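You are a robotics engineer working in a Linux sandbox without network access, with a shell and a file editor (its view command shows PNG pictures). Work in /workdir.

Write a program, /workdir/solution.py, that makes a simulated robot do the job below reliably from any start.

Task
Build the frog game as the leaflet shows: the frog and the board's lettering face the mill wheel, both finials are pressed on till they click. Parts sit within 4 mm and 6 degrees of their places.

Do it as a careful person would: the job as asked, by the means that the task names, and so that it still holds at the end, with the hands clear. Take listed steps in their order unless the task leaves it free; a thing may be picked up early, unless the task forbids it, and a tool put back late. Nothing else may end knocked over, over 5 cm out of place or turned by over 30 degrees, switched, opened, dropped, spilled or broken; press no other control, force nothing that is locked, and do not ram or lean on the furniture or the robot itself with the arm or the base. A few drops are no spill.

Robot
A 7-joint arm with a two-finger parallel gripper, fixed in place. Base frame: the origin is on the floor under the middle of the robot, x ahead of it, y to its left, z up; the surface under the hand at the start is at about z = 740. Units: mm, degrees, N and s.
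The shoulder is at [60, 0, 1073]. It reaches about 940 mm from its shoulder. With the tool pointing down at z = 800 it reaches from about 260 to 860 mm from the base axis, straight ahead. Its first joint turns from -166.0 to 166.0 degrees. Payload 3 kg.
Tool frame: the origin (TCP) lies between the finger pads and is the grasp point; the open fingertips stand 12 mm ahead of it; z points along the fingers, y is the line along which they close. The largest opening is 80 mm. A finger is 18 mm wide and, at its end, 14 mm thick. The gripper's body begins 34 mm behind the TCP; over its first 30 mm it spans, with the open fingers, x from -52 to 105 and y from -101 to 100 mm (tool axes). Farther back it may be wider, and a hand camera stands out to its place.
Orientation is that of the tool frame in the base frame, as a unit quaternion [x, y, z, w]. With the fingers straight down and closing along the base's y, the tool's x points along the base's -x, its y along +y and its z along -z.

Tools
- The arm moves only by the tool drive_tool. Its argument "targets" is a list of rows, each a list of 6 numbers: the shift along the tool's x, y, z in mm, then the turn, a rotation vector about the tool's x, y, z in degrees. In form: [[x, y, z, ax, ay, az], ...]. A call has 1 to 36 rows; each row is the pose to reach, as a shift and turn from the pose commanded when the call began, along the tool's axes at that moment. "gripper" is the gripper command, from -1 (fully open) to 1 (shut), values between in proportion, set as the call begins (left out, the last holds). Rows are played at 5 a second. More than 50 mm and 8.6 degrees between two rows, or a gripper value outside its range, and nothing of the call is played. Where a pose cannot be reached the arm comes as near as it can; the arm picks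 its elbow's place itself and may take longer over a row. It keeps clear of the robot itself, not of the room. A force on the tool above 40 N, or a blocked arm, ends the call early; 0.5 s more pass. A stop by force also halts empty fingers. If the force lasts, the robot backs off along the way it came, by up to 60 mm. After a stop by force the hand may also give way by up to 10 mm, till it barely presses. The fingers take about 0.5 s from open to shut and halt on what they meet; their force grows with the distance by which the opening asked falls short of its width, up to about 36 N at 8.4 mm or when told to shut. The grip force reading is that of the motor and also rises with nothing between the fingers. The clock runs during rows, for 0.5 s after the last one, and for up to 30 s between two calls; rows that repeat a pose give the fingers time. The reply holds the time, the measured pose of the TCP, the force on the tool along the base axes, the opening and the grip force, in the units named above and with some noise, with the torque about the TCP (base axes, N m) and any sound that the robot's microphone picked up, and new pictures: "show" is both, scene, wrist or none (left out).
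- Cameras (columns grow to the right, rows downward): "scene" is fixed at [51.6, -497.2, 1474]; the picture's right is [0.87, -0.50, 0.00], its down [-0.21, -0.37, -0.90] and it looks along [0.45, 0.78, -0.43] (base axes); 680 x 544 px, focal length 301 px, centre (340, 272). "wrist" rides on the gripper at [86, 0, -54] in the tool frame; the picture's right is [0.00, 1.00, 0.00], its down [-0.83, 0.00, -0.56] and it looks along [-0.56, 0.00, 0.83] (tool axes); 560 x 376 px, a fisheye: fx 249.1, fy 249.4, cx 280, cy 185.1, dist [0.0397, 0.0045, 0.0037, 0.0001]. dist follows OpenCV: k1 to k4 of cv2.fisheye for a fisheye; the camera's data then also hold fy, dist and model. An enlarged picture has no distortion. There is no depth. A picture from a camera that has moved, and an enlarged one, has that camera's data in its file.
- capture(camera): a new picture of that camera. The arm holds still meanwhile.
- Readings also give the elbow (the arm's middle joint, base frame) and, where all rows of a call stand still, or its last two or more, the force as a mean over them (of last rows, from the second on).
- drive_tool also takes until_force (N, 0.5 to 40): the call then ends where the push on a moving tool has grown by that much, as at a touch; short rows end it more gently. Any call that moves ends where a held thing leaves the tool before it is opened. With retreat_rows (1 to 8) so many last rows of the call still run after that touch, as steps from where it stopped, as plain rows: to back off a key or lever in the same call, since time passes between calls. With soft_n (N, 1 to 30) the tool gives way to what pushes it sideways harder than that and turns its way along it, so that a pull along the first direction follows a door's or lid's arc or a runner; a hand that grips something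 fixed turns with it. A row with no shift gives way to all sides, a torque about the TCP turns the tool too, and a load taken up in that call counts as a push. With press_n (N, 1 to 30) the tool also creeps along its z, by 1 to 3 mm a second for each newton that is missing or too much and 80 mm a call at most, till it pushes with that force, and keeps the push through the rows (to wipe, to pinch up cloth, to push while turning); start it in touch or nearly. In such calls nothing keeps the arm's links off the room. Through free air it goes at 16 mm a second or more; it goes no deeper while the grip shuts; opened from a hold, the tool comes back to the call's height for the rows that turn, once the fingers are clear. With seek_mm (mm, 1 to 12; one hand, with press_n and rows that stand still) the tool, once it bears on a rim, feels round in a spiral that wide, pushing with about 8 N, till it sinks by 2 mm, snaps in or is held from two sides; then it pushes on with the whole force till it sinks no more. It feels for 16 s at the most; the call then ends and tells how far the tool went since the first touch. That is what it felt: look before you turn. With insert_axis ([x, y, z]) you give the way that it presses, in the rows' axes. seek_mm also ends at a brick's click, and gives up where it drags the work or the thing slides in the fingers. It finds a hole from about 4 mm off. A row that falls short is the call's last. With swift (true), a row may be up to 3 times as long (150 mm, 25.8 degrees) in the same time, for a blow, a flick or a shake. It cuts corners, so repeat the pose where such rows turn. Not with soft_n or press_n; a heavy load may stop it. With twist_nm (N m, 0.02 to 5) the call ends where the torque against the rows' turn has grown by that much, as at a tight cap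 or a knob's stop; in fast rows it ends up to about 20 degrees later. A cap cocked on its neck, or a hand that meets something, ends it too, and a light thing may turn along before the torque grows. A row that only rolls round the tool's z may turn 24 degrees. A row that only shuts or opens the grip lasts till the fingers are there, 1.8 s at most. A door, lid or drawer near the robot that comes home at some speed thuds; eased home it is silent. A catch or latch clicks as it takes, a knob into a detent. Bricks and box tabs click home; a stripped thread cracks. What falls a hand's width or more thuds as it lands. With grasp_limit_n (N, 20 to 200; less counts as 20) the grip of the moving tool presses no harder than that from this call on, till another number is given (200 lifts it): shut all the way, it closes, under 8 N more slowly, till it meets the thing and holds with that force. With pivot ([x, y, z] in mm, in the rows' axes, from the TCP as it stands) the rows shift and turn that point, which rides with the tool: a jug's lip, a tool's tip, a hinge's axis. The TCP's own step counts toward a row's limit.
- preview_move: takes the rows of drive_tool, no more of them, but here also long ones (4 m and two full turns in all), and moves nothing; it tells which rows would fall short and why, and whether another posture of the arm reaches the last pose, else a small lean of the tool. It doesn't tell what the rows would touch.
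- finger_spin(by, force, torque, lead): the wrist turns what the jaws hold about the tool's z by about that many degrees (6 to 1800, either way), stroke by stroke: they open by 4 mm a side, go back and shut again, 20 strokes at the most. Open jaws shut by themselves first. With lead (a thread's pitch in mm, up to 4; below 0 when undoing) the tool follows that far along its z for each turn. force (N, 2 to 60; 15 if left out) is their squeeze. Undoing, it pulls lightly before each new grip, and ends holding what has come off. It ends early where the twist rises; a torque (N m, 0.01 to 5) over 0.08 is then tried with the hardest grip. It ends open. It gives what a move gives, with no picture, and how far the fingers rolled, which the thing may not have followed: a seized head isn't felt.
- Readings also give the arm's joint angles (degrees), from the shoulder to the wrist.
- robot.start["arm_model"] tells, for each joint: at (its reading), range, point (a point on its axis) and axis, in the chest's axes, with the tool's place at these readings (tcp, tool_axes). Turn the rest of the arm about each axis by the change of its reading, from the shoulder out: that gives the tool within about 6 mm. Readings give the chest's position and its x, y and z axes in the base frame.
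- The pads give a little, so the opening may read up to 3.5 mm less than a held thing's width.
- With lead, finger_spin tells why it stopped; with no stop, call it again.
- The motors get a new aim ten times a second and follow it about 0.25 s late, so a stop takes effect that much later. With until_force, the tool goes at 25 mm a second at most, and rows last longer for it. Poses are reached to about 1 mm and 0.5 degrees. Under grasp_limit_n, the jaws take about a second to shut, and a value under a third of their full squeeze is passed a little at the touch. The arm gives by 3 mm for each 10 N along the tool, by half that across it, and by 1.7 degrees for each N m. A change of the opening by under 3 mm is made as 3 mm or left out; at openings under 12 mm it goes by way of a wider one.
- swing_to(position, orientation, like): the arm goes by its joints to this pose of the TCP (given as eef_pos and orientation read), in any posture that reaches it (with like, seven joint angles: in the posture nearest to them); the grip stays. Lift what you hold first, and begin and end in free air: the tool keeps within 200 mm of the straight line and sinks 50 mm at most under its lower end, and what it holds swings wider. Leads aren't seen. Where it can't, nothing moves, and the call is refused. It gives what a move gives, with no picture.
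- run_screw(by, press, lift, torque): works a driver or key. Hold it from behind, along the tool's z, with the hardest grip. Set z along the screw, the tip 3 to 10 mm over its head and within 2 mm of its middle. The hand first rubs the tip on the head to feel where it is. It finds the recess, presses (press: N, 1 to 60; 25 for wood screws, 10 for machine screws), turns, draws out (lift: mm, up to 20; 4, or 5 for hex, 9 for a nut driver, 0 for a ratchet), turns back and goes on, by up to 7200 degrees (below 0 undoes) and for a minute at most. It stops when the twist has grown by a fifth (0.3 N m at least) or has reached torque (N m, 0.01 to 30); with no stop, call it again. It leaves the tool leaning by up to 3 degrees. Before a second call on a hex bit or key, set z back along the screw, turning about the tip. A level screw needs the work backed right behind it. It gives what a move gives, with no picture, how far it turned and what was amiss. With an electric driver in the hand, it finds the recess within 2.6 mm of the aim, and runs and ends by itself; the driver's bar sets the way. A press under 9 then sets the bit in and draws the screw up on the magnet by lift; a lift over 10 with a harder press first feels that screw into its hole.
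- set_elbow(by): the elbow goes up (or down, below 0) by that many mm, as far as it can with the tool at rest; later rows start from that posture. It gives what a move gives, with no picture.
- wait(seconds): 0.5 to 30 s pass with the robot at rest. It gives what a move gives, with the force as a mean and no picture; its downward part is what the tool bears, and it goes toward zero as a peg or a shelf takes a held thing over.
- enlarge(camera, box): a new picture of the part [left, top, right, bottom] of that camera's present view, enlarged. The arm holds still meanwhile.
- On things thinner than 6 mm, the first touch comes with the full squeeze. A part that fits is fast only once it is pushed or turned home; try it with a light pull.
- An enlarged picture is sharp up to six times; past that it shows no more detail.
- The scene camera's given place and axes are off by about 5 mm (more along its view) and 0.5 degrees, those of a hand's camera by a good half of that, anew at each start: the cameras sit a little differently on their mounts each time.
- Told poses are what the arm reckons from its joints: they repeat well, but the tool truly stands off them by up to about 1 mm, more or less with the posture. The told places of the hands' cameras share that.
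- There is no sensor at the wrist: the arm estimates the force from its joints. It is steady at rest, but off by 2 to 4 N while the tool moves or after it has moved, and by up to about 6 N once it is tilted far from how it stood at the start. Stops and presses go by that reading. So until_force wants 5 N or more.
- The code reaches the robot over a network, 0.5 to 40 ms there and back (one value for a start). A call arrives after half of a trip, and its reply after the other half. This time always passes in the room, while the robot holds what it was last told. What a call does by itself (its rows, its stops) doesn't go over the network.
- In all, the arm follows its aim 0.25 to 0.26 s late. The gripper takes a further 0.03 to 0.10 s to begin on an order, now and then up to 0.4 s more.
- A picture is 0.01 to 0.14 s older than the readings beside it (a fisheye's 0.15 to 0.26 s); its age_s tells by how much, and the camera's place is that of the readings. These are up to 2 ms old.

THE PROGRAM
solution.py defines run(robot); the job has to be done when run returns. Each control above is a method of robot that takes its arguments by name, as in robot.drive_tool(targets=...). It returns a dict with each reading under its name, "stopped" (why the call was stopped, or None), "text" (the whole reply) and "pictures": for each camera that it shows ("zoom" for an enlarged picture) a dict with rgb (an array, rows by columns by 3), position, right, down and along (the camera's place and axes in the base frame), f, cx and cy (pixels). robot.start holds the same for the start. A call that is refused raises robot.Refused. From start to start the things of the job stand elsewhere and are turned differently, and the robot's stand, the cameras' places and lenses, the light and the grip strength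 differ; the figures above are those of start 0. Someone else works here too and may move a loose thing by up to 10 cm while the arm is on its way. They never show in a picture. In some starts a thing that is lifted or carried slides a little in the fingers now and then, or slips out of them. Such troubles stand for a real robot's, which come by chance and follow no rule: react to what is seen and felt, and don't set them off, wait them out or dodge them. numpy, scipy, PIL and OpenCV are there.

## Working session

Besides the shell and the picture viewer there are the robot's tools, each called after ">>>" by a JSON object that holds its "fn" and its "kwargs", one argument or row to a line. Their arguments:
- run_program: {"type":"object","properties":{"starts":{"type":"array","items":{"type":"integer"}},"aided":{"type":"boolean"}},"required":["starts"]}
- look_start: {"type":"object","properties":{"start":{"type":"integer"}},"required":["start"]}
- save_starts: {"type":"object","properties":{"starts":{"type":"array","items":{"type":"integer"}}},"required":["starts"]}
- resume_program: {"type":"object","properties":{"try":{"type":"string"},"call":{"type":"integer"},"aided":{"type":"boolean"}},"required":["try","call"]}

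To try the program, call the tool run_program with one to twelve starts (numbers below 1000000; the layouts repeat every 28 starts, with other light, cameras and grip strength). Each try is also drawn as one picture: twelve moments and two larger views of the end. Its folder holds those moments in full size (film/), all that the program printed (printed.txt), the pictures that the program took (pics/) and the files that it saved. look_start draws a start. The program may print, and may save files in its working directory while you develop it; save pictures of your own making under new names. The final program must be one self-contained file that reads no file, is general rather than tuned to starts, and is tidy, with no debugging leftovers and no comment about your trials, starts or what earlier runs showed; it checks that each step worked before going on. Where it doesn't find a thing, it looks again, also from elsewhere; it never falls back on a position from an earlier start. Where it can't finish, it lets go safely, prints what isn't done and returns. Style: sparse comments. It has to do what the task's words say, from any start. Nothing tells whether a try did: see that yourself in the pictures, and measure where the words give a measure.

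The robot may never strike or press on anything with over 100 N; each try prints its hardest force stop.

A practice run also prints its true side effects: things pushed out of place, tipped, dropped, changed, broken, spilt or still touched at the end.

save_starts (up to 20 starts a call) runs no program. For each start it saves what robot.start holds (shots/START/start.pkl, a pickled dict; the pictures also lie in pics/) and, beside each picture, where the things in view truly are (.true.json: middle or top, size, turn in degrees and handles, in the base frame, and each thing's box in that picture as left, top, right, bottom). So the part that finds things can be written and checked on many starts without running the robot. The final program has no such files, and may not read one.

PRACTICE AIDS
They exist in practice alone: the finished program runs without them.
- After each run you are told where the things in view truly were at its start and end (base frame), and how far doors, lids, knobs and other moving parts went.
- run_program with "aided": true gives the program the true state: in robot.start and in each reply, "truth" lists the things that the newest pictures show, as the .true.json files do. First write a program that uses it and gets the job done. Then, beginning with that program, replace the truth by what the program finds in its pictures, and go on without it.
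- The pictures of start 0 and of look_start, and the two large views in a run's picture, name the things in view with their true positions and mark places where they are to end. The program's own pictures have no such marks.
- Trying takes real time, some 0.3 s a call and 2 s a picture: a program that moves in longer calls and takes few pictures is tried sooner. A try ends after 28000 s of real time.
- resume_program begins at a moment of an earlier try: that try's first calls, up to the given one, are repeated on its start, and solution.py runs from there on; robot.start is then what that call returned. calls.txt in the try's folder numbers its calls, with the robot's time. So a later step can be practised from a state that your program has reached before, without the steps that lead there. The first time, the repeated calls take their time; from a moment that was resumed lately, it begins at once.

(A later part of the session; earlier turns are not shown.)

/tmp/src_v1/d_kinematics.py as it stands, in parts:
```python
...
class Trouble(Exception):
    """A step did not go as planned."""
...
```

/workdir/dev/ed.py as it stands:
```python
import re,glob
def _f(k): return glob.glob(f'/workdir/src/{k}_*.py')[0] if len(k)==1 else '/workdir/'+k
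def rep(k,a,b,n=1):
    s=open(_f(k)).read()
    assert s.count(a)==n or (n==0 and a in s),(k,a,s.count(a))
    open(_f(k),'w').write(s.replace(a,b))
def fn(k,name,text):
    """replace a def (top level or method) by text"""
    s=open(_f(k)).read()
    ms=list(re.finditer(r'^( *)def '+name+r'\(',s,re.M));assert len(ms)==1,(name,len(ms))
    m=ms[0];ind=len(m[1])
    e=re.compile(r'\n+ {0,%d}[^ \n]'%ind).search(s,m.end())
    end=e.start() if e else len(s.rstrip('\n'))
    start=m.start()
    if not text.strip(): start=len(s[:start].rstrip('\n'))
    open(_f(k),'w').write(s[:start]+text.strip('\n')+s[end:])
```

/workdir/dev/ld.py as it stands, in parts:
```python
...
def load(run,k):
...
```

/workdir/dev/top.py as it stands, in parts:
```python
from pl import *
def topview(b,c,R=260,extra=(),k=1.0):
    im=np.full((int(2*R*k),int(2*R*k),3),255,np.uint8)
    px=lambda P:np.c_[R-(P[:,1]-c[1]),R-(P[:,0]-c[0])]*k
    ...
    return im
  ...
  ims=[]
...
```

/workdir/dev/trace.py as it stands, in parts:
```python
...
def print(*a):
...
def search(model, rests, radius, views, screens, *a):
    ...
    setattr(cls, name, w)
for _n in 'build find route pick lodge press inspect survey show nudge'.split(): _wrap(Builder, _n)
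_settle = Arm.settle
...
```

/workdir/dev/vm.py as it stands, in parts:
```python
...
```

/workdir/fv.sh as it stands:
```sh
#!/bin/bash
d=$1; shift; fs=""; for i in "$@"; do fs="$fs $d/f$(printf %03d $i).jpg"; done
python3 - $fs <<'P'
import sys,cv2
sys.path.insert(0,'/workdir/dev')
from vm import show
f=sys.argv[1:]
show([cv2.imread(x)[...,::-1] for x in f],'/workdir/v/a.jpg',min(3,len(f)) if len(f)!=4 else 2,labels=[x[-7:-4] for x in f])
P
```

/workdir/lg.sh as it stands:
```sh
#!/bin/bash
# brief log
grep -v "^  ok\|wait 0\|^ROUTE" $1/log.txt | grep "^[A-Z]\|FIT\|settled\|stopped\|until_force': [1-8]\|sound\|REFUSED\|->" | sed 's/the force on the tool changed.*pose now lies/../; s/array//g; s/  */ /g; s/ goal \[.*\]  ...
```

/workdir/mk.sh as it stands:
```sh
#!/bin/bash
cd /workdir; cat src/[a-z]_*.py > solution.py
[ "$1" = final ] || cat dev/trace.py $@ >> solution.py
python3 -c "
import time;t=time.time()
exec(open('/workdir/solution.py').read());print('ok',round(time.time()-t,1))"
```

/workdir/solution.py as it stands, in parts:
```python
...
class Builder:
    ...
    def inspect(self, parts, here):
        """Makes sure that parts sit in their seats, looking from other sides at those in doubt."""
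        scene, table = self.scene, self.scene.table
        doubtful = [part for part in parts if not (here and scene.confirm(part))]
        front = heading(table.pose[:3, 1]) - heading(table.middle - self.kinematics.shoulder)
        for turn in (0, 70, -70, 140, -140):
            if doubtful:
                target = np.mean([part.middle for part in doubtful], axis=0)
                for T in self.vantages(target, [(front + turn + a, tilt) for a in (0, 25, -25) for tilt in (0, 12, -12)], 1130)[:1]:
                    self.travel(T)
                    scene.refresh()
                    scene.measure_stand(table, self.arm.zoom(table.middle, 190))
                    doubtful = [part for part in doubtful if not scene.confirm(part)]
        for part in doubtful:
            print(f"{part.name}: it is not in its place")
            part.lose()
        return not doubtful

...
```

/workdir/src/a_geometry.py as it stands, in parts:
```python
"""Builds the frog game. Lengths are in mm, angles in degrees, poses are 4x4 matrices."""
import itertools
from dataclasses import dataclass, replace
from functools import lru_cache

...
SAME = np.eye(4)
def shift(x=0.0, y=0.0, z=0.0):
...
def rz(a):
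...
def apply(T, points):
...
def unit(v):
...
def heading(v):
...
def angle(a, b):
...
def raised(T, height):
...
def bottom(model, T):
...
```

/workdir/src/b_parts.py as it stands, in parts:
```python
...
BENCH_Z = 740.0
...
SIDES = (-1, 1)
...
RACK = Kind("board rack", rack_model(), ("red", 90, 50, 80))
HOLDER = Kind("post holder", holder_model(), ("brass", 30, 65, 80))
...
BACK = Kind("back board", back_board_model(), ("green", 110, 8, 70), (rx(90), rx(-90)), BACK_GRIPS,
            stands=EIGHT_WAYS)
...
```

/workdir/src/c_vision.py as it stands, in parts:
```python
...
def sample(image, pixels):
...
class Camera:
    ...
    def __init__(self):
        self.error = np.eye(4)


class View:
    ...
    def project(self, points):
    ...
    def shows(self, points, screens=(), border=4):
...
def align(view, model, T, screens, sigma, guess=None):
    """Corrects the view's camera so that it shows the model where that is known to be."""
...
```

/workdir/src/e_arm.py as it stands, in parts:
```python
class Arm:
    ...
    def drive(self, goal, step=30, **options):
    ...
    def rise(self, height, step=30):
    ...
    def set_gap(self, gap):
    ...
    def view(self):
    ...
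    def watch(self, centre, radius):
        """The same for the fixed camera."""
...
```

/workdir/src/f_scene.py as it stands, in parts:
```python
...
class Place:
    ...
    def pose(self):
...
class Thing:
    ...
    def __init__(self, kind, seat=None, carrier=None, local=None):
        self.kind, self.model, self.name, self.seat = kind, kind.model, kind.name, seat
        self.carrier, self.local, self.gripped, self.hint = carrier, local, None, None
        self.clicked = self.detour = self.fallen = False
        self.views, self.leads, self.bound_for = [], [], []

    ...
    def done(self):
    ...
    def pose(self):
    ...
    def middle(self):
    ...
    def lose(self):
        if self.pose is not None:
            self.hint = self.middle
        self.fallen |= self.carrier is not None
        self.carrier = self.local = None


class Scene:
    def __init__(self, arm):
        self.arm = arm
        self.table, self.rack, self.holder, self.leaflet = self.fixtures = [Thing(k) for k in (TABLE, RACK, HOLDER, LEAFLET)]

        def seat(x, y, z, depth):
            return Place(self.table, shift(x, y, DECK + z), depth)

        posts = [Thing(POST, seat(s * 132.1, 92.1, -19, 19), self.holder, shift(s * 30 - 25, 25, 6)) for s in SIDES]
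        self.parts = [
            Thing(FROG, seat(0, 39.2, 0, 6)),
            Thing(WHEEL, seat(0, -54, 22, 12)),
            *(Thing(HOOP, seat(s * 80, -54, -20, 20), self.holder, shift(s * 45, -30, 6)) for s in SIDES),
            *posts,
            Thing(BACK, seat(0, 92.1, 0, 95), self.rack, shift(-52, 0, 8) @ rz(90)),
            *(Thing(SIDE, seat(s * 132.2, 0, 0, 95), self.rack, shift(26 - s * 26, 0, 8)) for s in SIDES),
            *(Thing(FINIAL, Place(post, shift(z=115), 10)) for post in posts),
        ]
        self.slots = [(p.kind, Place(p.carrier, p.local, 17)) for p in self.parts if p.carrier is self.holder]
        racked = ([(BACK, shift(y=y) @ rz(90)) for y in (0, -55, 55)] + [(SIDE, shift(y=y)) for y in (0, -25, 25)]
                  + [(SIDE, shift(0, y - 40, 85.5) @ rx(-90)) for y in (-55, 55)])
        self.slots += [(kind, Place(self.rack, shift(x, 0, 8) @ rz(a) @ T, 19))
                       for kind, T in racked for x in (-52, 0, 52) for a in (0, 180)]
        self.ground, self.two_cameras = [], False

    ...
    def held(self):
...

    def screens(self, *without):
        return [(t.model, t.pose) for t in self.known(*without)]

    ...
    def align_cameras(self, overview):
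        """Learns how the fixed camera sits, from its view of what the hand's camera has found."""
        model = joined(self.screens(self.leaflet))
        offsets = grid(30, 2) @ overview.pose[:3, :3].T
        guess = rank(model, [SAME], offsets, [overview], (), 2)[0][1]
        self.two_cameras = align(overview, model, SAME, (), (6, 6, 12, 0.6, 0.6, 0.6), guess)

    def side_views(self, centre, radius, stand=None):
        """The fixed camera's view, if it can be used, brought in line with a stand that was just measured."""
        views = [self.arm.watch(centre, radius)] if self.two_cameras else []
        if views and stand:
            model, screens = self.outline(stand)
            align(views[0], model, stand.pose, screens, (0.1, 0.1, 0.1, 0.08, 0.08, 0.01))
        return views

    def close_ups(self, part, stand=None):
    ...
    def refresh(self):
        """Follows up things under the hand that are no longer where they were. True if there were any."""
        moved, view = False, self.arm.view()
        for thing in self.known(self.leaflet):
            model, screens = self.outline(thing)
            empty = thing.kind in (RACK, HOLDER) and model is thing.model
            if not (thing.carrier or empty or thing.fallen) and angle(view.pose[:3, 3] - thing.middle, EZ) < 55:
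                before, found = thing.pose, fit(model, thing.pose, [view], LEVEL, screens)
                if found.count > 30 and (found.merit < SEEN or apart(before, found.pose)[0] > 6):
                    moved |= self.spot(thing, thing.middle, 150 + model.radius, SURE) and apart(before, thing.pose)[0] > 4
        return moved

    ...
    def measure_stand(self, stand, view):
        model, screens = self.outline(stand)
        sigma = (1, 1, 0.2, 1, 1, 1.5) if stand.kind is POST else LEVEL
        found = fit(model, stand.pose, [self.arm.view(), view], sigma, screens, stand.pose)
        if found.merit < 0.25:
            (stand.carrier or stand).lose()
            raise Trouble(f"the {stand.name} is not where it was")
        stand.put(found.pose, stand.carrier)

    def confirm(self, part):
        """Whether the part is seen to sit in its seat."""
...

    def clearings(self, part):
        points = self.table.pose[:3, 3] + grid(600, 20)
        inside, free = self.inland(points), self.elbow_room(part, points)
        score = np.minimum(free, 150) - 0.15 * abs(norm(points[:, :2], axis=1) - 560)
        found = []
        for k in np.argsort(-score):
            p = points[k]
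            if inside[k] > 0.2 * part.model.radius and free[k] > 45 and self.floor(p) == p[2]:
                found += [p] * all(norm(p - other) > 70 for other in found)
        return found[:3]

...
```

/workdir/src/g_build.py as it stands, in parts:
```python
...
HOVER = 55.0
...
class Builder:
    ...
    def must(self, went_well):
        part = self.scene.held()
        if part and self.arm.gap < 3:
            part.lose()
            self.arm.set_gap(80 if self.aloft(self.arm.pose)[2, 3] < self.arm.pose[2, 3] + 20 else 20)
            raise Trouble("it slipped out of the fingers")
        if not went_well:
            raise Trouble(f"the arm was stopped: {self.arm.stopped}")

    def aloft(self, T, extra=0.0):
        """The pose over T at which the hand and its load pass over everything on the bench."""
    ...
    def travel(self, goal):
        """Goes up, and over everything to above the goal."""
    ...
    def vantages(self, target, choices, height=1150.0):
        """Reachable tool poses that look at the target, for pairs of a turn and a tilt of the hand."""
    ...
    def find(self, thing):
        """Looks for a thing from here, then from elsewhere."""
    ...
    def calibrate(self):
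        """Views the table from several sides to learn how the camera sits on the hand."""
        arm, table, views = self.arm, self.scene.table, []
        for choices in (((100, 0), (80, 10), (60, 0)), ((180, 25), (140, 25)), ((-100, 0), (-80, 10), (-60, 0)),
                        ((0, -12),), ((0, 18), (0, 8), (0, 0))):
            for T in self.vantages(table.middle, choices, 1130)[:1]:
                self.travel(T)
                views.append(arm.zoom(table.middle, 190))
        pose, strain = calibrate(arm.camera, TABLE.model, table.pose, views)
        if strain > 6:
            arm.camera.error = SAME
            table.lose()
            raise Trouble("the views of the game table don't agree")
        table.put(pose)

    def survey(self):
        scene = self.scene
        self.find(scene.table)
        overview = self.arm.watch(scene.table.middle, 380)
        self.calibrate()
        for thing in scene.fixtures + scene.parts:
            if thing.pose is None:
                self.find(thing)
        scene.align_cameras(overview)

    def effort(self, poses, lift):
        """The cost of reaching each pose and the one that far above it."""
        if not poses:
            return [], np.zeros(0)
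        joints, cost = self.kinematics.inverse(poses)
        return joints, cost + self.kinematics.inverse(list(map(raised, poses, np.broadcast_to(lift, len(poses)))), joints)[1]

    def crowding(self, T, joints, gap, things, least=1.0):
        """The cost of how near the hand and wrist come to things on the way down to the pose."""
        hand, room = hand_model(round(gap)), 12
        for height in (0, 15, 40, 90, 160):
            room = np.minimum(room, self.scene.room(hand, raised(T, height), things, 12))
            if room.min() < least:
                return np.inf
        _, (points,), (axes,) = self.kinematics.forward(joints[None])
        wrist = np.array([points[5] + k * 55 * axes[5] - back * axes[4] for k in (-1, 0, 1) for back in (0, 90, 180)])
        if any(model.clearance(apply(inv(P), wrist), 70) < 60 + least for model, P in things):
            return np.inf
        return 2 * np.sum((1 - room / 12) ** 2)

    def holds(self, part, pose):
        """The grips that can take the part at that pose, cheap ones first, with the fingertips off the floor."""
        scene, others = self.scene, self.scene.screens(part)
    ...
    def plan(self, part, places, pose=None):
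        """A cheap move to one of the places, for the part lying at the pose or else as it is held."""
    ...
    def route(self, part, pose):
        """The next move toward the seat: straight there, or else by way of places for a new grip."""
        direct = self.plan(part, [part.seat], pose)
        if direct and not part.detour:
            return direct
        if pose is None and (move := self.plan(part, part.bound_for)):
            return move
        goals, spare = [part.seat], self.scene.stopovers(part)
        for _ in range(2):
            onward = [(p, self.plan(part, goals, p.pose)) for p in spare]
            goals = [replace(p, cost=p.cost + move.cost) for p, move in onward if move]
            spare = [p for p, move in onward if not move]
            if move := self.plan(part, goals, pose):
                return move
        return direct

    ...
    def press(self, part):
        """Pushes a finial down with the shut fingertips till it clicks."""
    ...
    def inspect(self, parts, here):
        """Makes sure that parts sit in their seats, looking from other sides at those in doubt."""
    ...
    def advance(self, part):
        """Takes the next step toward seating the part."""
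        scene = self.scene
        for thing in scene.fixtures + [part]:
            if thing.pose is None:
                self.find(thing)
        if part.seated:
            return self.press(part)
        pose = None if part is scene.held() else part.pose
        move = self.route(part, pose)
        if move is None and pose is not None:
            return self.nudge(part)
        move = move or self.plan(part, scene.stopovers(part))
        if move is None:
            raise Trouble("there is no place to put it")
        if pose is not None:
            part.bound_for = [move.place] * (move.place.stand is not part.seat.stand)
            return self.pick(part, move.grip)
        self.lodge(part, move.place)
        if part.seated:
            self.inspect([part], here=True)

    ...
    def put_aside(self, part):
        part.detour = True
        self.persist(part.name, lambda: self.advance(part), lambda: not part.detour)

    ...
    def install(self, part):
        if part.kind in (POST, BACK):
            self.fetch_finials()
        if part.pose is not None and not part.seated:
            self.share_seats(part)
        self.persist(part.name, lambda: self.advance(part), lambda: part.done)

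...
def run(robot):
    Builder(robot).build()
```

View /workdir/v/a.jpg

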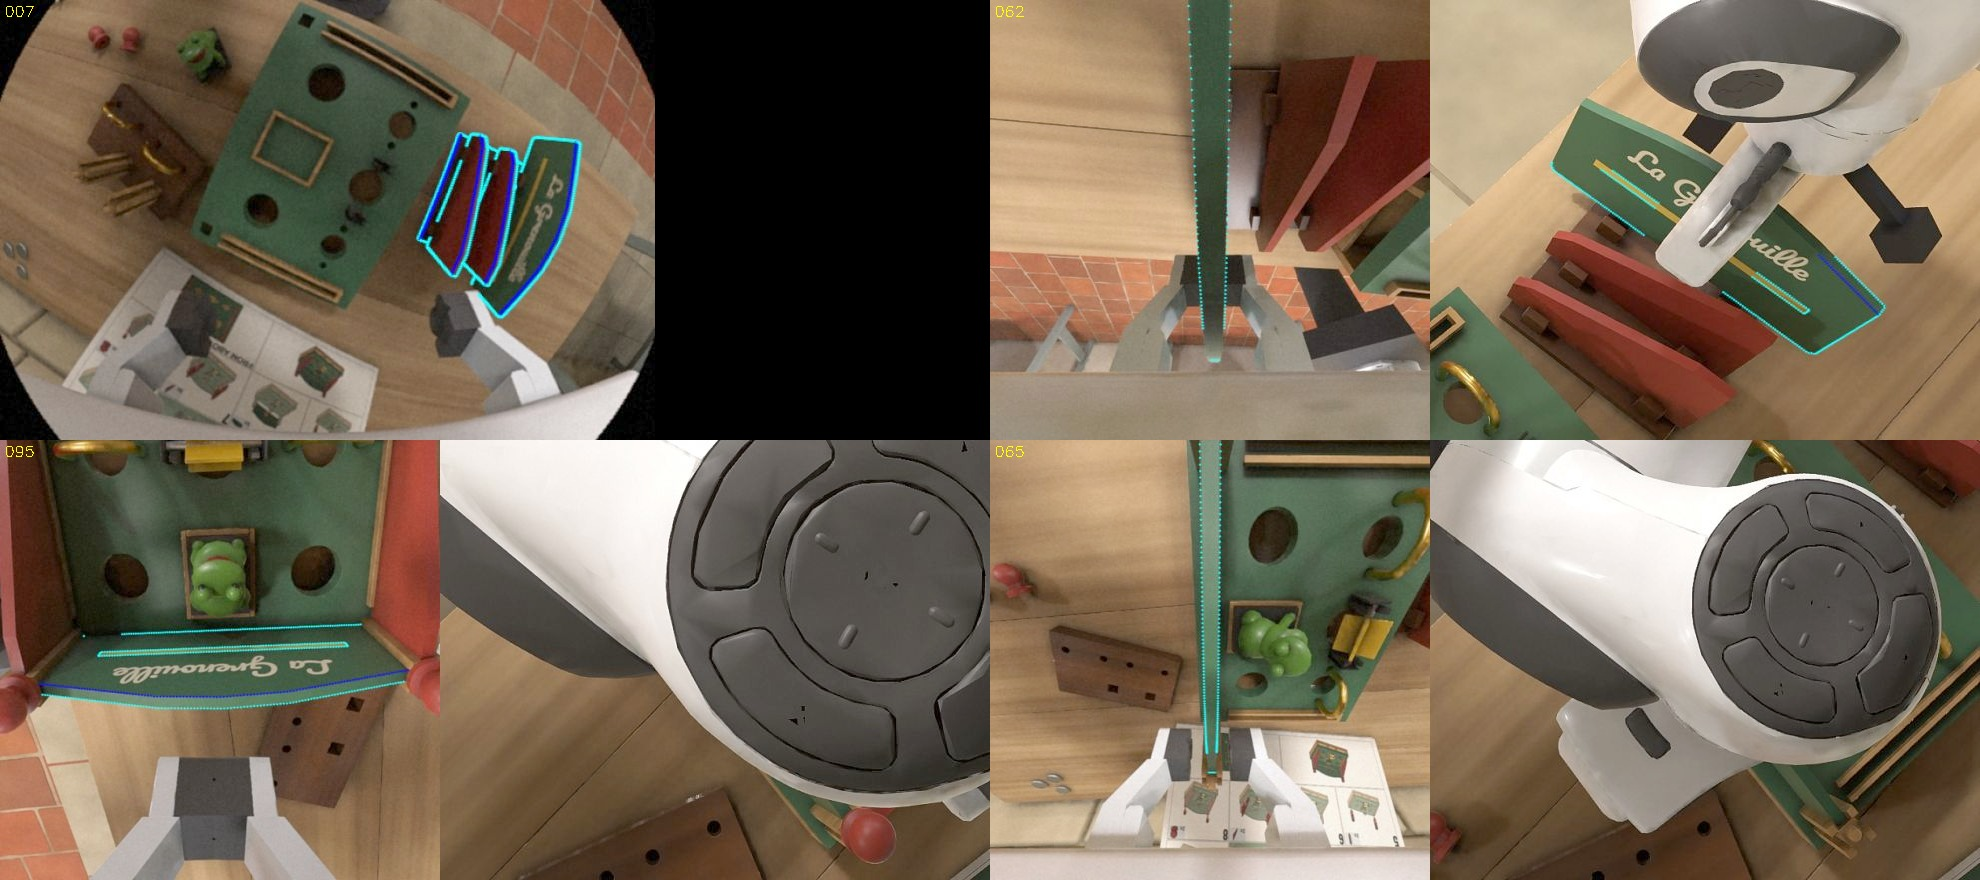

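```bash
cd /workdir && cat > dev/t2.py <<'E'
from top import *
import os,re
def stat(view,T,screens):
    sight = unit(apply(inv(T), view.pose[:3, 3]) - BACK.model.middle)
    pts = apply(T, [(x, 4.5 * np.sign(sight[1]), z) for x in range(-80, 81, 2) for z in range(62, 86, 2)])
    seen = view.shows(pts, screens)
    if seen.mean()<.4: return None
    red = sample(view.rgb, view.project(pts[seen])[None])[0, :, 0]
    return round(float(sight[1]),2), round(float(np.percentile(red,90)/np.percentile(red,25)),2)
out=[]
for r in sorted(glob.glob('/workdir/runs/01[5-9]*')+glob.glob('/workdir/runs/02*')):
    for l in open(r+'/log.txt'):
        m=re.search(r'FIT(\d+) (search stand|confirm back|measure_stand|measure_held back)',l)
        if not m or (m[2]=='measure_stand' and int(m[1])%3): continue
        try:d=load(os.path.basename(r),int(m[1]))
        except Exception: continue
        T=dict(d['things'])['back board']
        if T is None: continue
        S=[(KIND[n].model,P) for n,P in d['things'] if P is not None and n!='back board']
        for v in d['views']:
            s=stat(v,T,S)
            if s and abs(s[0])>.25: out.append(s+(r[-11:],int(m[1])))
F=sorted([o for o in out if o[0]<0],key=lambda o:o[1]);B=sorted([o for o in out if o[0]>0],key=lambda o:-o[1])
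print(len(F),F[:8],np.percentile([o[1] for o in F],[5,25,50]));print(len(B),B[:8],np.percentile([o[1] for o in B],[50,75,95]))
E
cd dev && timeout 550 python3 t2.py
```

```text
Traceback (most recent call last):
  File "/workdir/dev/t2.py", line 12, in <module>
    for l in open(r+'/log.txt'):
             ~~~~^^^^^^^^^^^^^^
FileNotFoundError: [Errno 2] No such file or directory: '/workdir/runs/017_start31/log.txt'
```

```bash
cd /workdir/dev && sed -i "s/01\[5-9\]/01[569]/" t2.py && timeout 550 python3 t2.py
```

```text
138 [(-0.55, 1.13, '016_start39', 126), (-0.55, 1.13, '016_start39', 133), (-0.55, 1.17, '016_start39', 126), (-0.88, 1.93, '016_start42', 42), (-0.95, 2.0, '015_start30', 49), (-0.93, 2.21, '015_start30', 54), (-0.75, 2.37, '016_start42', 8), (-0.75, 2.37, '016_start42', 9)] [2.37 2.67 2.95]
13 [(0.32, 2.69, '016_start39', 147), (0.32, 2.64, '016_start39', 148), (0.31, 2.34, '016_start39', 153), (0.32, 2.33, '016_start39', 147), (0.31, 2.33, '016_start39', 154), (0.31, 2.08, '016_start39', 153), (0.38, 1.38, '016_start37', 117), (0.32, 1.24, '016_start38', 96)] [1.38 2.33 2.66]
```

```bash
cd /workdir && cat > /tmp/e.py <<'E'
import sys,re;sys.path.insert(0,'/workdir/dev')
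from ed import *
rep('f','''    def clearings(self, part):''','''    def shows_lettering(self, board, view):
        points = apply(board.pose, [(x, -4.5, z) for x in range(-80, 81, 2) for z in range(62, 86, 2)])
        seen = view.shows(points, self.screens(board))
        if seen.mean() < 0.4 or angle(board.middle - view.pose[:3, 3], board.pose[:3, 1]) > 75:
            return False
        ground, letters = np.percentile(sample(view.rgb, view.project(points[seen])[None])[..., 0], [25, 90])
        return letters > 1.7 * ground

    def clearings(self, part):''')
rep('f','''        if found.merit < 0.25:
            (stand.carrier or stand).lose()
''','''        if found.merit < 0.25:
            if self.is_empty(stand):
                self.slots = [(kind, place) for kind, place in self.slots if place.stand is not stand]
            else:
                (stand.carrier or stand).lose()
''')
rep('f','''            empty = thing.kind in (RACK, HOLDER) and model is thing.model
            if not (thing.carrier or empty or thing.fallen)''','''            if not (thing.carrier or self.is_empty(thing) or thing.fallen)''')
rep('f','''    def screens(self, *without):''','''    def is_empty(self, stand):
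        return stand.kind in (RACK, HOLDER) and all(p.carrier is not stand for p in self.parts)

    def screens(self, *without):''')
rep('f','self.clicked = self.detour = self.fallen = False','self.clicked = self.detour = self.fallen = self.read = False')
rep('f','''        self.carrier = self.local = None
''','''        self.carrier, self.local, self.read = None, None, False
''')
fn('g','survey','''
    def survey(self):
        scene = self.scene
        if scene.table.pose is None:
            self.find(scene.table)
        overview = self.arm.watch(scene.table.middle, 380)
        if not self.arm.camera.calibrated:
            self.calibrate()
        for thing in scene.fixtures + scene.parts:
            if thing.pose is None:
                self.find(thing)
        scene.align_cameras(overview)
        return True

    def read_board(self, board):
        """Makes sure which face of the back board bears the lettering."""
        def lettered():
            return any(self.scene.shows_lettering(board, view) for view in self.scene.close_ups(board))

        for _ in SIDES:
            board.read = lettered()
            front = heading(board.pose[:3, 1]) - heading(board.middle - self.kinematics.shoulder)
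            for T in self.vantages(board.middle, [(front + a, tilt) for a in (0, 30, -30) for tilt in (-10, 0)])[:2]:
                if not board.read:
                    self.travel(T)
                    self.scene.refresh()
                    board.read = lettered()
            if board.read:
                return
            board.local = board.local @ rz(180)
        raise Trouble("its lettering can't be seen")
''')
rep('c','''        self.error = np.eye(4)
''','''        self.error, self.calibrated = SAME, False
''')
rep('g','''            raise Trouble("the views of the game table don't agree")
''','''            raise Trouble("the views of the game table don't agree")
        arm.camera.calibrated = True
''')
rep('f','self.ground, self.two_cameras = [], False','self.ground = []')
rep('f','self.two_cameras = align(','overview.camera.calibrated = align(')
rep('f','if self.two_cameras else','if self.arm.fixed.camera.calibrated else')
rep('g','''            return self.press(part)
        pose = None''','''            return self.press(part)
        if part.kind is BACK and not part.read:
            return self.read_board(part)
        pose = None''')
fn('g','persist','''
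    def persist(self, name, step):
        """Repeats a step till it reports success, unless it goes wrong too often."""
        troubles = 0
        for _ in range(30):
            try:
                if step():
                    return True
            except (Trouble, self.arm.robot.Refused) as trouble:
                print(f"{name}: {trouble}")
                troubles += 1
                if troubles > 7:
                    break
        return False

    def work_on(self, part, done):
        def step():
            if not done():
                self.advance(part)
            return done()

        return self.persist(part.name, step)
''')
rep('g','self.persist(part.name, lambda: self.advance(part), lambda: not part.detour)','self.work_on(part, lambda: not part.detour)\n        self.let_go()')
rep('g','        self.persist(part.name, lambda: self.advance(part), lambda: part.done)','        return self.work_on(part, lambda: part.done)')
fn('g','build','''
    def let_go(self):
        """Sets down what the hand still holds."""
        arm, part = self.arm, self.scene.held()
        if part:
            poses = [shift(*p - part.middle) @ raised(arm.pose, part.middle[2] - bottom(part.model, part.pose))
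                     for p in self.scene.clearings(part)]
            for T, joints, cost in zip(poses, *self.effort(poses, HOVER)):
                if cost + self.crowding(T, joints, 80, self.scene.screens(part)) < np.inf:
                    with suppress(Trouble, arm.robot.Refused):
                        self.travel(T)
                        break
        if self.scene.held():
            arm.drive(raised(arm.pose, BENCH_Z - 5 - bottom(part.model, part.pose)), 3, until_force=7)
            arm.set_gap(arm.gap + 15)
            part.lose()
            arm.rise(HOVER, 15)

    def review(self):
        if self.scene.table.pose is None:
            self.find(self.scene.table)
        self.inspect(self.scene.parts, here=False)
        return True

    def build(self):
        parts = self.scene.parts
        if not self.persist("survey", self.survey):
            return
        for _ in range(3):
            if not all(part.done or self.install(part) for part in parts):
                return
            if self.persist("last look", self.review) and all(part.done for part in parts):
                return

    def finish(self):
        self.let_go()
        self.arm.drive(self.aloft(self.arm.pose))
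        self.arm.set_gap(80)
        missing = [part.name for part in self.scene.parts if not part.done]
        print(f"Not done: {', '.join(missing)}." if missing else "The frog game is built.")
''')
rep('g','''    Builder(robot).build()''','''    builder = Builder(robot)
    builder.build()
    builder.finish()''')
rep('a','import itertools\n','import itertools\nfrom contextlib import suppress\n')
rep('g','''            part.lose()
        return not doubtful
''','''            part.lose()
''')
rep('g','''        if pose is None and (move := self.plan(part, part.bound_for)):
            return move
''','''        bound_for, part.bound_for = part.bound_for, []
        if pose is None and (move := self.plan(part, bound_for)):
            return move
''')
E
python3 /tmp/e.py && ./mk.sh && grep -n two_cameras src/*.py dev/*.py
```

```text
[0] ok 0.8
```

```bash
cd /workdir && cat > /tmp/e.py <<'E'
import sys,re;sys.path.insert(0,'/workdir/dev')
from ed import *
rep('g','        for part in doubtful:\n            print','        for part in reversed(doubtful):\n            print')
rep('dev/trace.py','show nudge','show nudge read_board let_go put_aside')
E
python3 /tmp/e.py && ./mk.sh && python3 -m pyflakes solution.py 2>&1 | head
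```

```text
[0] ok 0.7
python3.13: No module named pyflakes
```

>>> {"fn": "run_program", "kwargs": {
  "starts": [28,38],
  "aided": true
}}

```text
start 28: the program ran to its end; ended at 921 s after 498 calls; force stops 0; side effects: none; picture: runs/021_start28/film.png
truly, at the start (base frame, mm): game table middle [421.0, 500.0, 791.0], turned -126.0 degrees; corner post middle [732.0, 413.0, 808.0], turned -49.0 degrees; hoop middle [696.0, 369.0, 779.0], turned -49.0 degrees; corner post middle [771.0, 367.0, 808.0], turned -49.0 degrees; hoop middle [755.0, 301.0, 779.0], turned -49.0 degrees; back board middle [282.0, 782.0, 807.0], turned 46.0 degrees; side board middle [319.0, 746.0, 794.0], turned -44.0 degrees; side board middle [356.0, 710.0, 794.0], turned -44.0 degrees; frog middle [591.0, 348.0, 777.0], turned 55.0 degrees; mill wheel middle [565.0, 170.0, 754.0], turned 142.0 degrees; finial middle [613.0, 595.0, 754.0], turned -30.0 degrees; finial middle [493.0, 233.0, 754.0], turned -175.0 degrees
truly, at the end (base frame, mm): game table middle [421.0, 500.0, 791.0], turned -126.0 degrees; corner post middle [573.0, 553.0, 853.0], turned 144.0 degrees; hoop middle [424.0, 597.0, 823.0], turned -126.0 degrees; corner post middle [417.0, 339.0, 853.0], turned -37.0 degrees; hoop middle [330.0, 467.0, 823.0], turned 54.0 degrees; back board middle [495.0, 446.0, 869.0], turned -126.0 degrees; side board middle [343.0, 394.0, 856.0], turned -126.0 degrees; side board middle [498.0, 607.0, 856.0], turned -126.0 degrees; frog middle [453.0, 477.0, 847.0], turned -126.0 degrees; mill wheel middle [377.0, 532.0, 833.0], turned 54.0 degrees; finial middle [613.0, 595.0, 754.0], turned -30.0 degrees; finial middle [573.0, 553.0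, 923.0], turned -167.0 degrees; leaflet middle [656.0, 749.0, 873.0], turned -45.0 degrees; post holder middle [748.0, 355.0, 751.0], turned -49.0 degrees
[430] finial: it is not where it was
[484] finial: there is no way to get at it
[490] finial: there is no way to get at it
[491] finial: there is no way to get at it
[492] finial: there is no way to get at it
[493] finial: there is no way to get at it
[494] finial: there is no way to get at it
[495] finial: there is no way to get at it
[496] finial: there is no way to get at it
[498] Not done: finial.
[498] end 921s real 1327s cpu 563s

start 38: the program did not end by itself; ended at 2043 s after 936 calls; force stops 0; side effects: none; picture: runs/021_start38/film.png
truly, at the start (base frame, mm): game table middle [433.0, 502.0, 791.0], turned -100.0 degrees; corner post middle [699.0, 409.0, 808.0], turned -45.0 degrees; hoop middle [667.0, 363.0, 779.0], turned -45.0 degrees; corner post middle [742.0, 366.0, 808.0], turned -45.0 degrees; hoop middle [731.0, 299.0, 779.0], turned -45.0 degrees; back board middle [147.0, 731.0, 807.0], turned 64.0 degrees; side board middle [194.0, 708.0, 794.0], turned -26.0 degrees; side board middle [240.0, 685.0, 794.0], turned -26.0 degrees; frog middle [579.0, 243.0, 777.0], turned 56.0 degrees; mill wheel middle [668.0, 218.0, 754.0], turned -134.0 degrees; finial middle [850.0, 272.0, 754.0], turned -21.0 degrees; finial middle [801.0, 488.0, 754.0], turned 94.0 degrees; board rack middle [194.0, 708.0, 753.0], turned -26.0 degrees
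truly, at the end (base frame, mm): game table middle [433.0, 502.0, 791.0], turned -100.0 degrees; corner post middle [699.0, 409.0, 808.0], turned -45.0 degrees; hoop middle [672.0, 365.0, 779.0], turned -45.0 degrees; corner post middle [742.0, 366.0, 808.0], turned -45.0 degrees; hoop middle [731.0, 299.0, 779.0], turned -45.0 degrees; back board middle [147.0, 731.0, 807.0], turned 64.0 degrees; side board middle [194.0, 708.0, 794.0], turned -26.0 degrees; side board middle [240.0, 685.0, 794.0], turned -26.0 degrees; frog middle [471.0, 495.0, 847.0], turned -99.0 degrees; mill wheel middle [379.0, 511.0, 833.0], turned -100.0 degrees; finial middle [850.0, 272.0, 754.0], turned -21.0 degrees; finial middle [801.0, 488.0, 754.0], turned 94.0 degrees; board rack middle [194.0, 708.0, 753.0], turned -26.0 degrees
[105] hoop: it slipped out of the fingers
[322] hoop: the hoop is nowhere to be seen
[538] hoop: the hoop is nowhere to be seen
[754] hoop: the hoop is nowhere to be seen
```

```bash
cd /workdir && ./lg.sh runs/021_start28 150 | grep -n "finial\|NUDGE\|ASIDE\|READ" | head -40; echo; ./lg.sh runs/021_start38 150 | awk '/PICK hoop/{f=1} f' | head -30; tail -3 runs/021_start38/log.txt | cut -c1-200; tail -2 runs/021_start38/calls.txt | cut -c1-300
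```

```text
25:FIND finial
26: FIT16 search finial q=0.74/0.48 n=132 [491. 234. 754.] -15/90 d tr [ 2. -1.4 0. ] -175/90
27:FIND finial
28: FIT17 search finial q=0.68/0.48 n=87 [613. 595. 754.] 132/90 d tr [ 0.4 -0.3 0. ] -30/90
132:READ_BOARD back board
176:PICK finial
177: FIT81 refresh finial q=0.00/0.00 n=104 [613. 596. 754.] 132/90 d [ 0.4 0.3 0. -0. -0. 0. ] tr [ 0. -0.6 0. ] -30/90
178: FIT82 measure finial q=0.96/0.59 n=168 [492. 234. 754.] 4/90 d [ 1. -0.4 0. 0. -0. -0.4] tr [ 1. -1. 0.] -175/90
180: FIT83 measure_held finial q=0.71/0.50 n=130 [493. 234. 778.] -122/90 d [ 0.4 -0.7 0.1 0. -0.1 -1. ] tr [ 0.4 -0.4 0.1] -68/90
182:LODGE finial
183: FIT84 measure_held finial q=0.67/0.45 n=137 [580. 242. 780.] 128/90 d [1. 0.3 0.1 0.2 0.2 1.4] tr [ 0.2 -0. 0.4] 20/90
187:PICK finial
188: FIT85 measure finial q=0.00/0.00 n=120 [580. 241. 754.] 136/90 d [-0.1 0. 0. 0. 0. -0.2] tr [-23.9 -90.4 0.3] -152/90
189: FIT86 search finial q=0.00/0.01 n=120 [588. 249. 754.] 161/90 d tr [-31.6 -97.7 0.3] -152/90
190:PRINT finial: it is not where it was
191:FIND finial
192: FIT87 search finial q=0.32/0.22 n=124 [415. 90. 754.] -165/90 d tr [141.4 60.7 0.3] -152/90
193: FIT88 search finial q=0.15/0.09 n=170 [354. 257. 754.] 34/90 d tr [ 201.6 -106.1 0.3] -152/90
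194: FIT89 search finial q=0.17/0.10 n=140 [474. 156. 758.] -15/0 d tr [81.6 -5. -3.6] -152/90
195: FIT90 search finial q=0.23/0.18 n=125 [401. 130. 754.] -63/90 d tr [155. 20.6 0.3] -152/90
196: FIT91 search finial q=0.80/0.50 n=129 [555. 153. 754.] -63/90 d tr [ 1. -1.5 0.3] -152/90
198:PICK finial
199: FIT92 measure finial q=0.93/0.58 n=126 [556. 152. 754.] -64/90 d [ 0.5 -0.4 -0. -0. -0. -0. ] tr [ 0.5 -1.1 0.3] -152/90
201: FIT93 measure_held finial q=0.88/0.59 n=148 [556. 151. 778.] -149/90 d [-0.2 0.6 0.1 -0.8 0.2 -1.1] tr [ 1. -1.4 0.2] -152/90
203:LODGE finial
205: FIT95 measure_held finial q=0.53/0.38 n=209 [573. 554. 959.] 83/1 d [ 0.6 -0.3 0.2 0.3 -1.1 1. ] tr [-0.1 -0.3 -1. ] -167/1
209: FIT96 confirm finial q=0.83/0.56 n=216 [573. 554. 925.] -127/0 d [ 0.2 -0.6 0.7 0.1 0.1 -0.1] tr [ 0.3 -0.8 -0.5] -167/0
210:PRESS finial
215:NUDGE finial
216:PRINT finial: there is no way to get at it
217:FIND finial
218: FIT97 search finial q=0.78/0.48 n=120 [613. 596. 754.] -164/90 d tr [-0. -0.5 0.3] -30/90
220:NUDGE finial
221:PRINT finial: there is no way to get at it
222:FIND finial
223: FIT98 search finial q=0.82/0.51 n=119 [613. 596. 754.] -102/90 d tr [-0. -0.5 0.3] -30/90
225:NUDGE finial
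226:PRINT finial: there is no way to get at it
227:FIND finial
228: FIT99 search finial q=0.82/0.50 n=120 [613. 596. 754.] -66/90 d tr [-0.1 -0.5 0.3] -30/90

PICK hoop
 FIT29 measure_stand stand q=0.84/0.48 n=1004 [719. 352. 806.] -45/0 d [-0.3 -0.3 0.1 0.1 -0. 0.1] tr 
 FIT30 measure hoop q=0.87/0.55 n=148 [666. 363. 779.] -45/0 d [-0.1 0. -0. 0. 0. -0. ] tr [ 0.7 0.5 -0.3] -45/0
 settled [-0.46 0.71 0.16] [-0.05 0.03 -0.21] q [ 25. 42. 9. 108. 23. 3. 52.]
 #104 136s drive 5 {} [665.0, 361.4, 833.6] F [-2.2, -0.4, -1.1] g 0.0 stopped in row 5: the held thing left the tool; the commanded pose is now the m
PRINT hoop: it slipped out of the fingers
FIND hoop
 FIT31 spot_in_slot hoop q=0.27/0.13 n=221 [667. 363. 779.] -45/0 d [0.7 0.5 0. 0. 0. 0. ] tr [ 4.9 1.9 -0.3] -45/13
 FIT32 search hoop q=0.20/0.14 n=352 [697. 343. 765.] 64/90 d tr [-24.9 21.5 13.5] -45/13
 FIT33 search hoop q=0.15/0.11 n=382 [701. 367. 765.] -105/90 d tr [-29.1 -2.1 13.5] -45/13
 FIT34 search hoop q=0.05/0.07 n=209 [658. 471. 744.] -172/90 d tr [ 13.9 -106.4 35.2] -45/13
 FIT35 search hoop q=0.00/0.05 n=224 [950. 309. 744.] -100/90 d tr [-218.7 -9.7 35.2] -45/0
 FIT36 search hoop q=0.30/0.19 n=202 [727. 380. 766.] 59/90 d tr [-55.4 -14.9 13.4] -45/13
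 FIT37 search hoop q=0.25/0.20 n=274 [724. 361. 767.] 74/90 d tr [-51.6 3.5 12.2] -45/13
 FIT38 search hoop q=0.25/0.18 n=321 [723. 359. 766.] -16/92 d tr [-50.8 6. 12.7] -45/13
 FIT39 search hoop q=0.27/0.22 n=276 [717. 360. 791.] 88/81 d tr [-45.3 4.9 -12.1] -45/13
 FIT40 search hoop q=0.23/0.17 n=279 [711. 365. 785.] 63/108 d tr [-39.3 -0.4 -6.2] -45/13
 FIT41 search hoop q=0.16/0.13 n=342 [696. 375. 791.] -111/88 d tr [-23.7 -9.5 -11.6] -45/13
 FIT42 search hoop q=0.36/0.23 n=222 [677. 385. 795.] 33/92 d tr [ -5. -20.5 -16. ] -45/13
 FIT43 search hoop q=0.38/0.24 n=327 [708. 364. 803.] -31/170 d tr [-36.4 1.1 -24. ] -45/13
 FIT44 search hoop q=0.42/0.26 n=180 [709. 367. 774.] 162/165 d tr [-37.4 -2.4 5.3] -45/13
 FIT45 spot_in_slot hoop q=0.24/0.11 n=295 [667. 362. 779.] 135/0 d [ 0.7 -0.4 -0.1 0. 0.1 0.1] tr [ 4.8 2.9 -0.2] -45/13
 FIT46 search hoop q=0.16/0.13 n=277 [379. 527. 814.] 67/90 d tr [ 292.6 -161.8 -34.7] -45/13
 FIT47 search hoop q=0.06/0.06 n=435 [464. 426. 814.] -63/90 d tr [208.4 -61.2 -34.8] -45/13
 FIT48 search hoop q=0.12/0.09 n=282 [368. 523. 814.] -14/90 d tr [ 303.6 -158.5 -34.8] -45/13
 FIT49 search hoop q=0.21/0.12 n=433 [664. 360. 765.] 118/90 d tr [ 7.6 4.9 13.5] -45/13
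 FIT50 search hoop q=0.23/0.15 n=433 [664. 359. 765.] 122/90 d tr [ 8.2 5.8 13.6] -45/13
 FIT51 search hoop q=0.10/0.11 n=435 [471. 442. 847.] 127/91 d tr [201.4 -76.5 -68.3] -45/13
 FIT52 search hoop q=0.23/0.15 n=435 [664. 354. 786.] 49/88 d tr [ 8.2 11.3 -7. ] -45/13
 FIT53 search hoop q=0.12/0.10 n=434 [468. 423. 828.] -11/91 d tr [204.2 -58.2 -49.3] -45/13
  FIT1013 search hoop q=0.07/0.18 n=96 [474. 495. 814.] -109/90 d  tr [ 198.5 -129.7  -34.8] -45/13
  FIT1014 search hoop q=0.12/0.09 n=340 [381. 616. 814.] 153/90 d  tr [ 291.  -251.1  -34.8] -45/13
  FIT1015 search hoop q=0.16/0.12 n=335 [376. 618. 814.] 123/90 d  tr [ 296.  -252.7  -34.8] -45/13
935 2042.5 s enlarge
936 2042.5 s enlarge
```

```bash
cd /workdir; ls runs/021_start38 | grep -v "^f[0-9]"; du -sh runs/021_start38 runs; df -h /workdir | tail -1; ls runs/021_start38/pics | wc -l; cat runs/021_start38/printed.txt | tail -5; ls -la --time-style=full-iso runs/021_start38/f001.jpg runs/021_start38/f1015.jpg runs/021_start38/log.txt runs/021_start28/log.txt; free -m | head -2; awk '{print $4}' runs/021_start38/calls.txt | sort | uniq -c
```

```text
calls.txt
film
film.png
log.txt
pics
printed.txt
solution.py
632M	runs/021_start38
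2.3G	runs
/dev/vda        252G  4.3G   77G   6% /
1546
[105] hoop: it slipped out of the fingers
[322] hoop: the hoop is nowhere to be seen
[538] hoop: the hoop is nowhere to be seen
[754] hoop: the hoop is nowhere to be seen
-rw-r--r-- 1 agent agent  51939 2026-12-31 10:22:24.827330693 +0000 runs/021_start28/log.txt
-rw-r--r-- 1 agent agent  35014 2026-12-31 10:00:20.785618592 +0000 runs/021_start38/f001.jpg
-rw-r--r-- 1 agent agent  53129 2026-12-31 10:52:46.797656635 +0000 runs/021_start38/f1015.jpg
-rw-r--r-- 1 agent agent 125321 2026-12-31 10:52:46.780150431 +0000 runs/021_start38/log.txt
               total        used        free      shared  buff/cache   available
Mem:            3984         312        3697          13         197        3672
     58 capture
     38 drive_tool
    713 enlarge
     60 swing_to
     67 wait
```

```bash
cd /workdir && ./fv.sh runs/021_start38 31 45 && cp v/a.jpg v/b.jpg && ./fv.sh runs/021_start28 17 97 83
```

```text
(no output)
```

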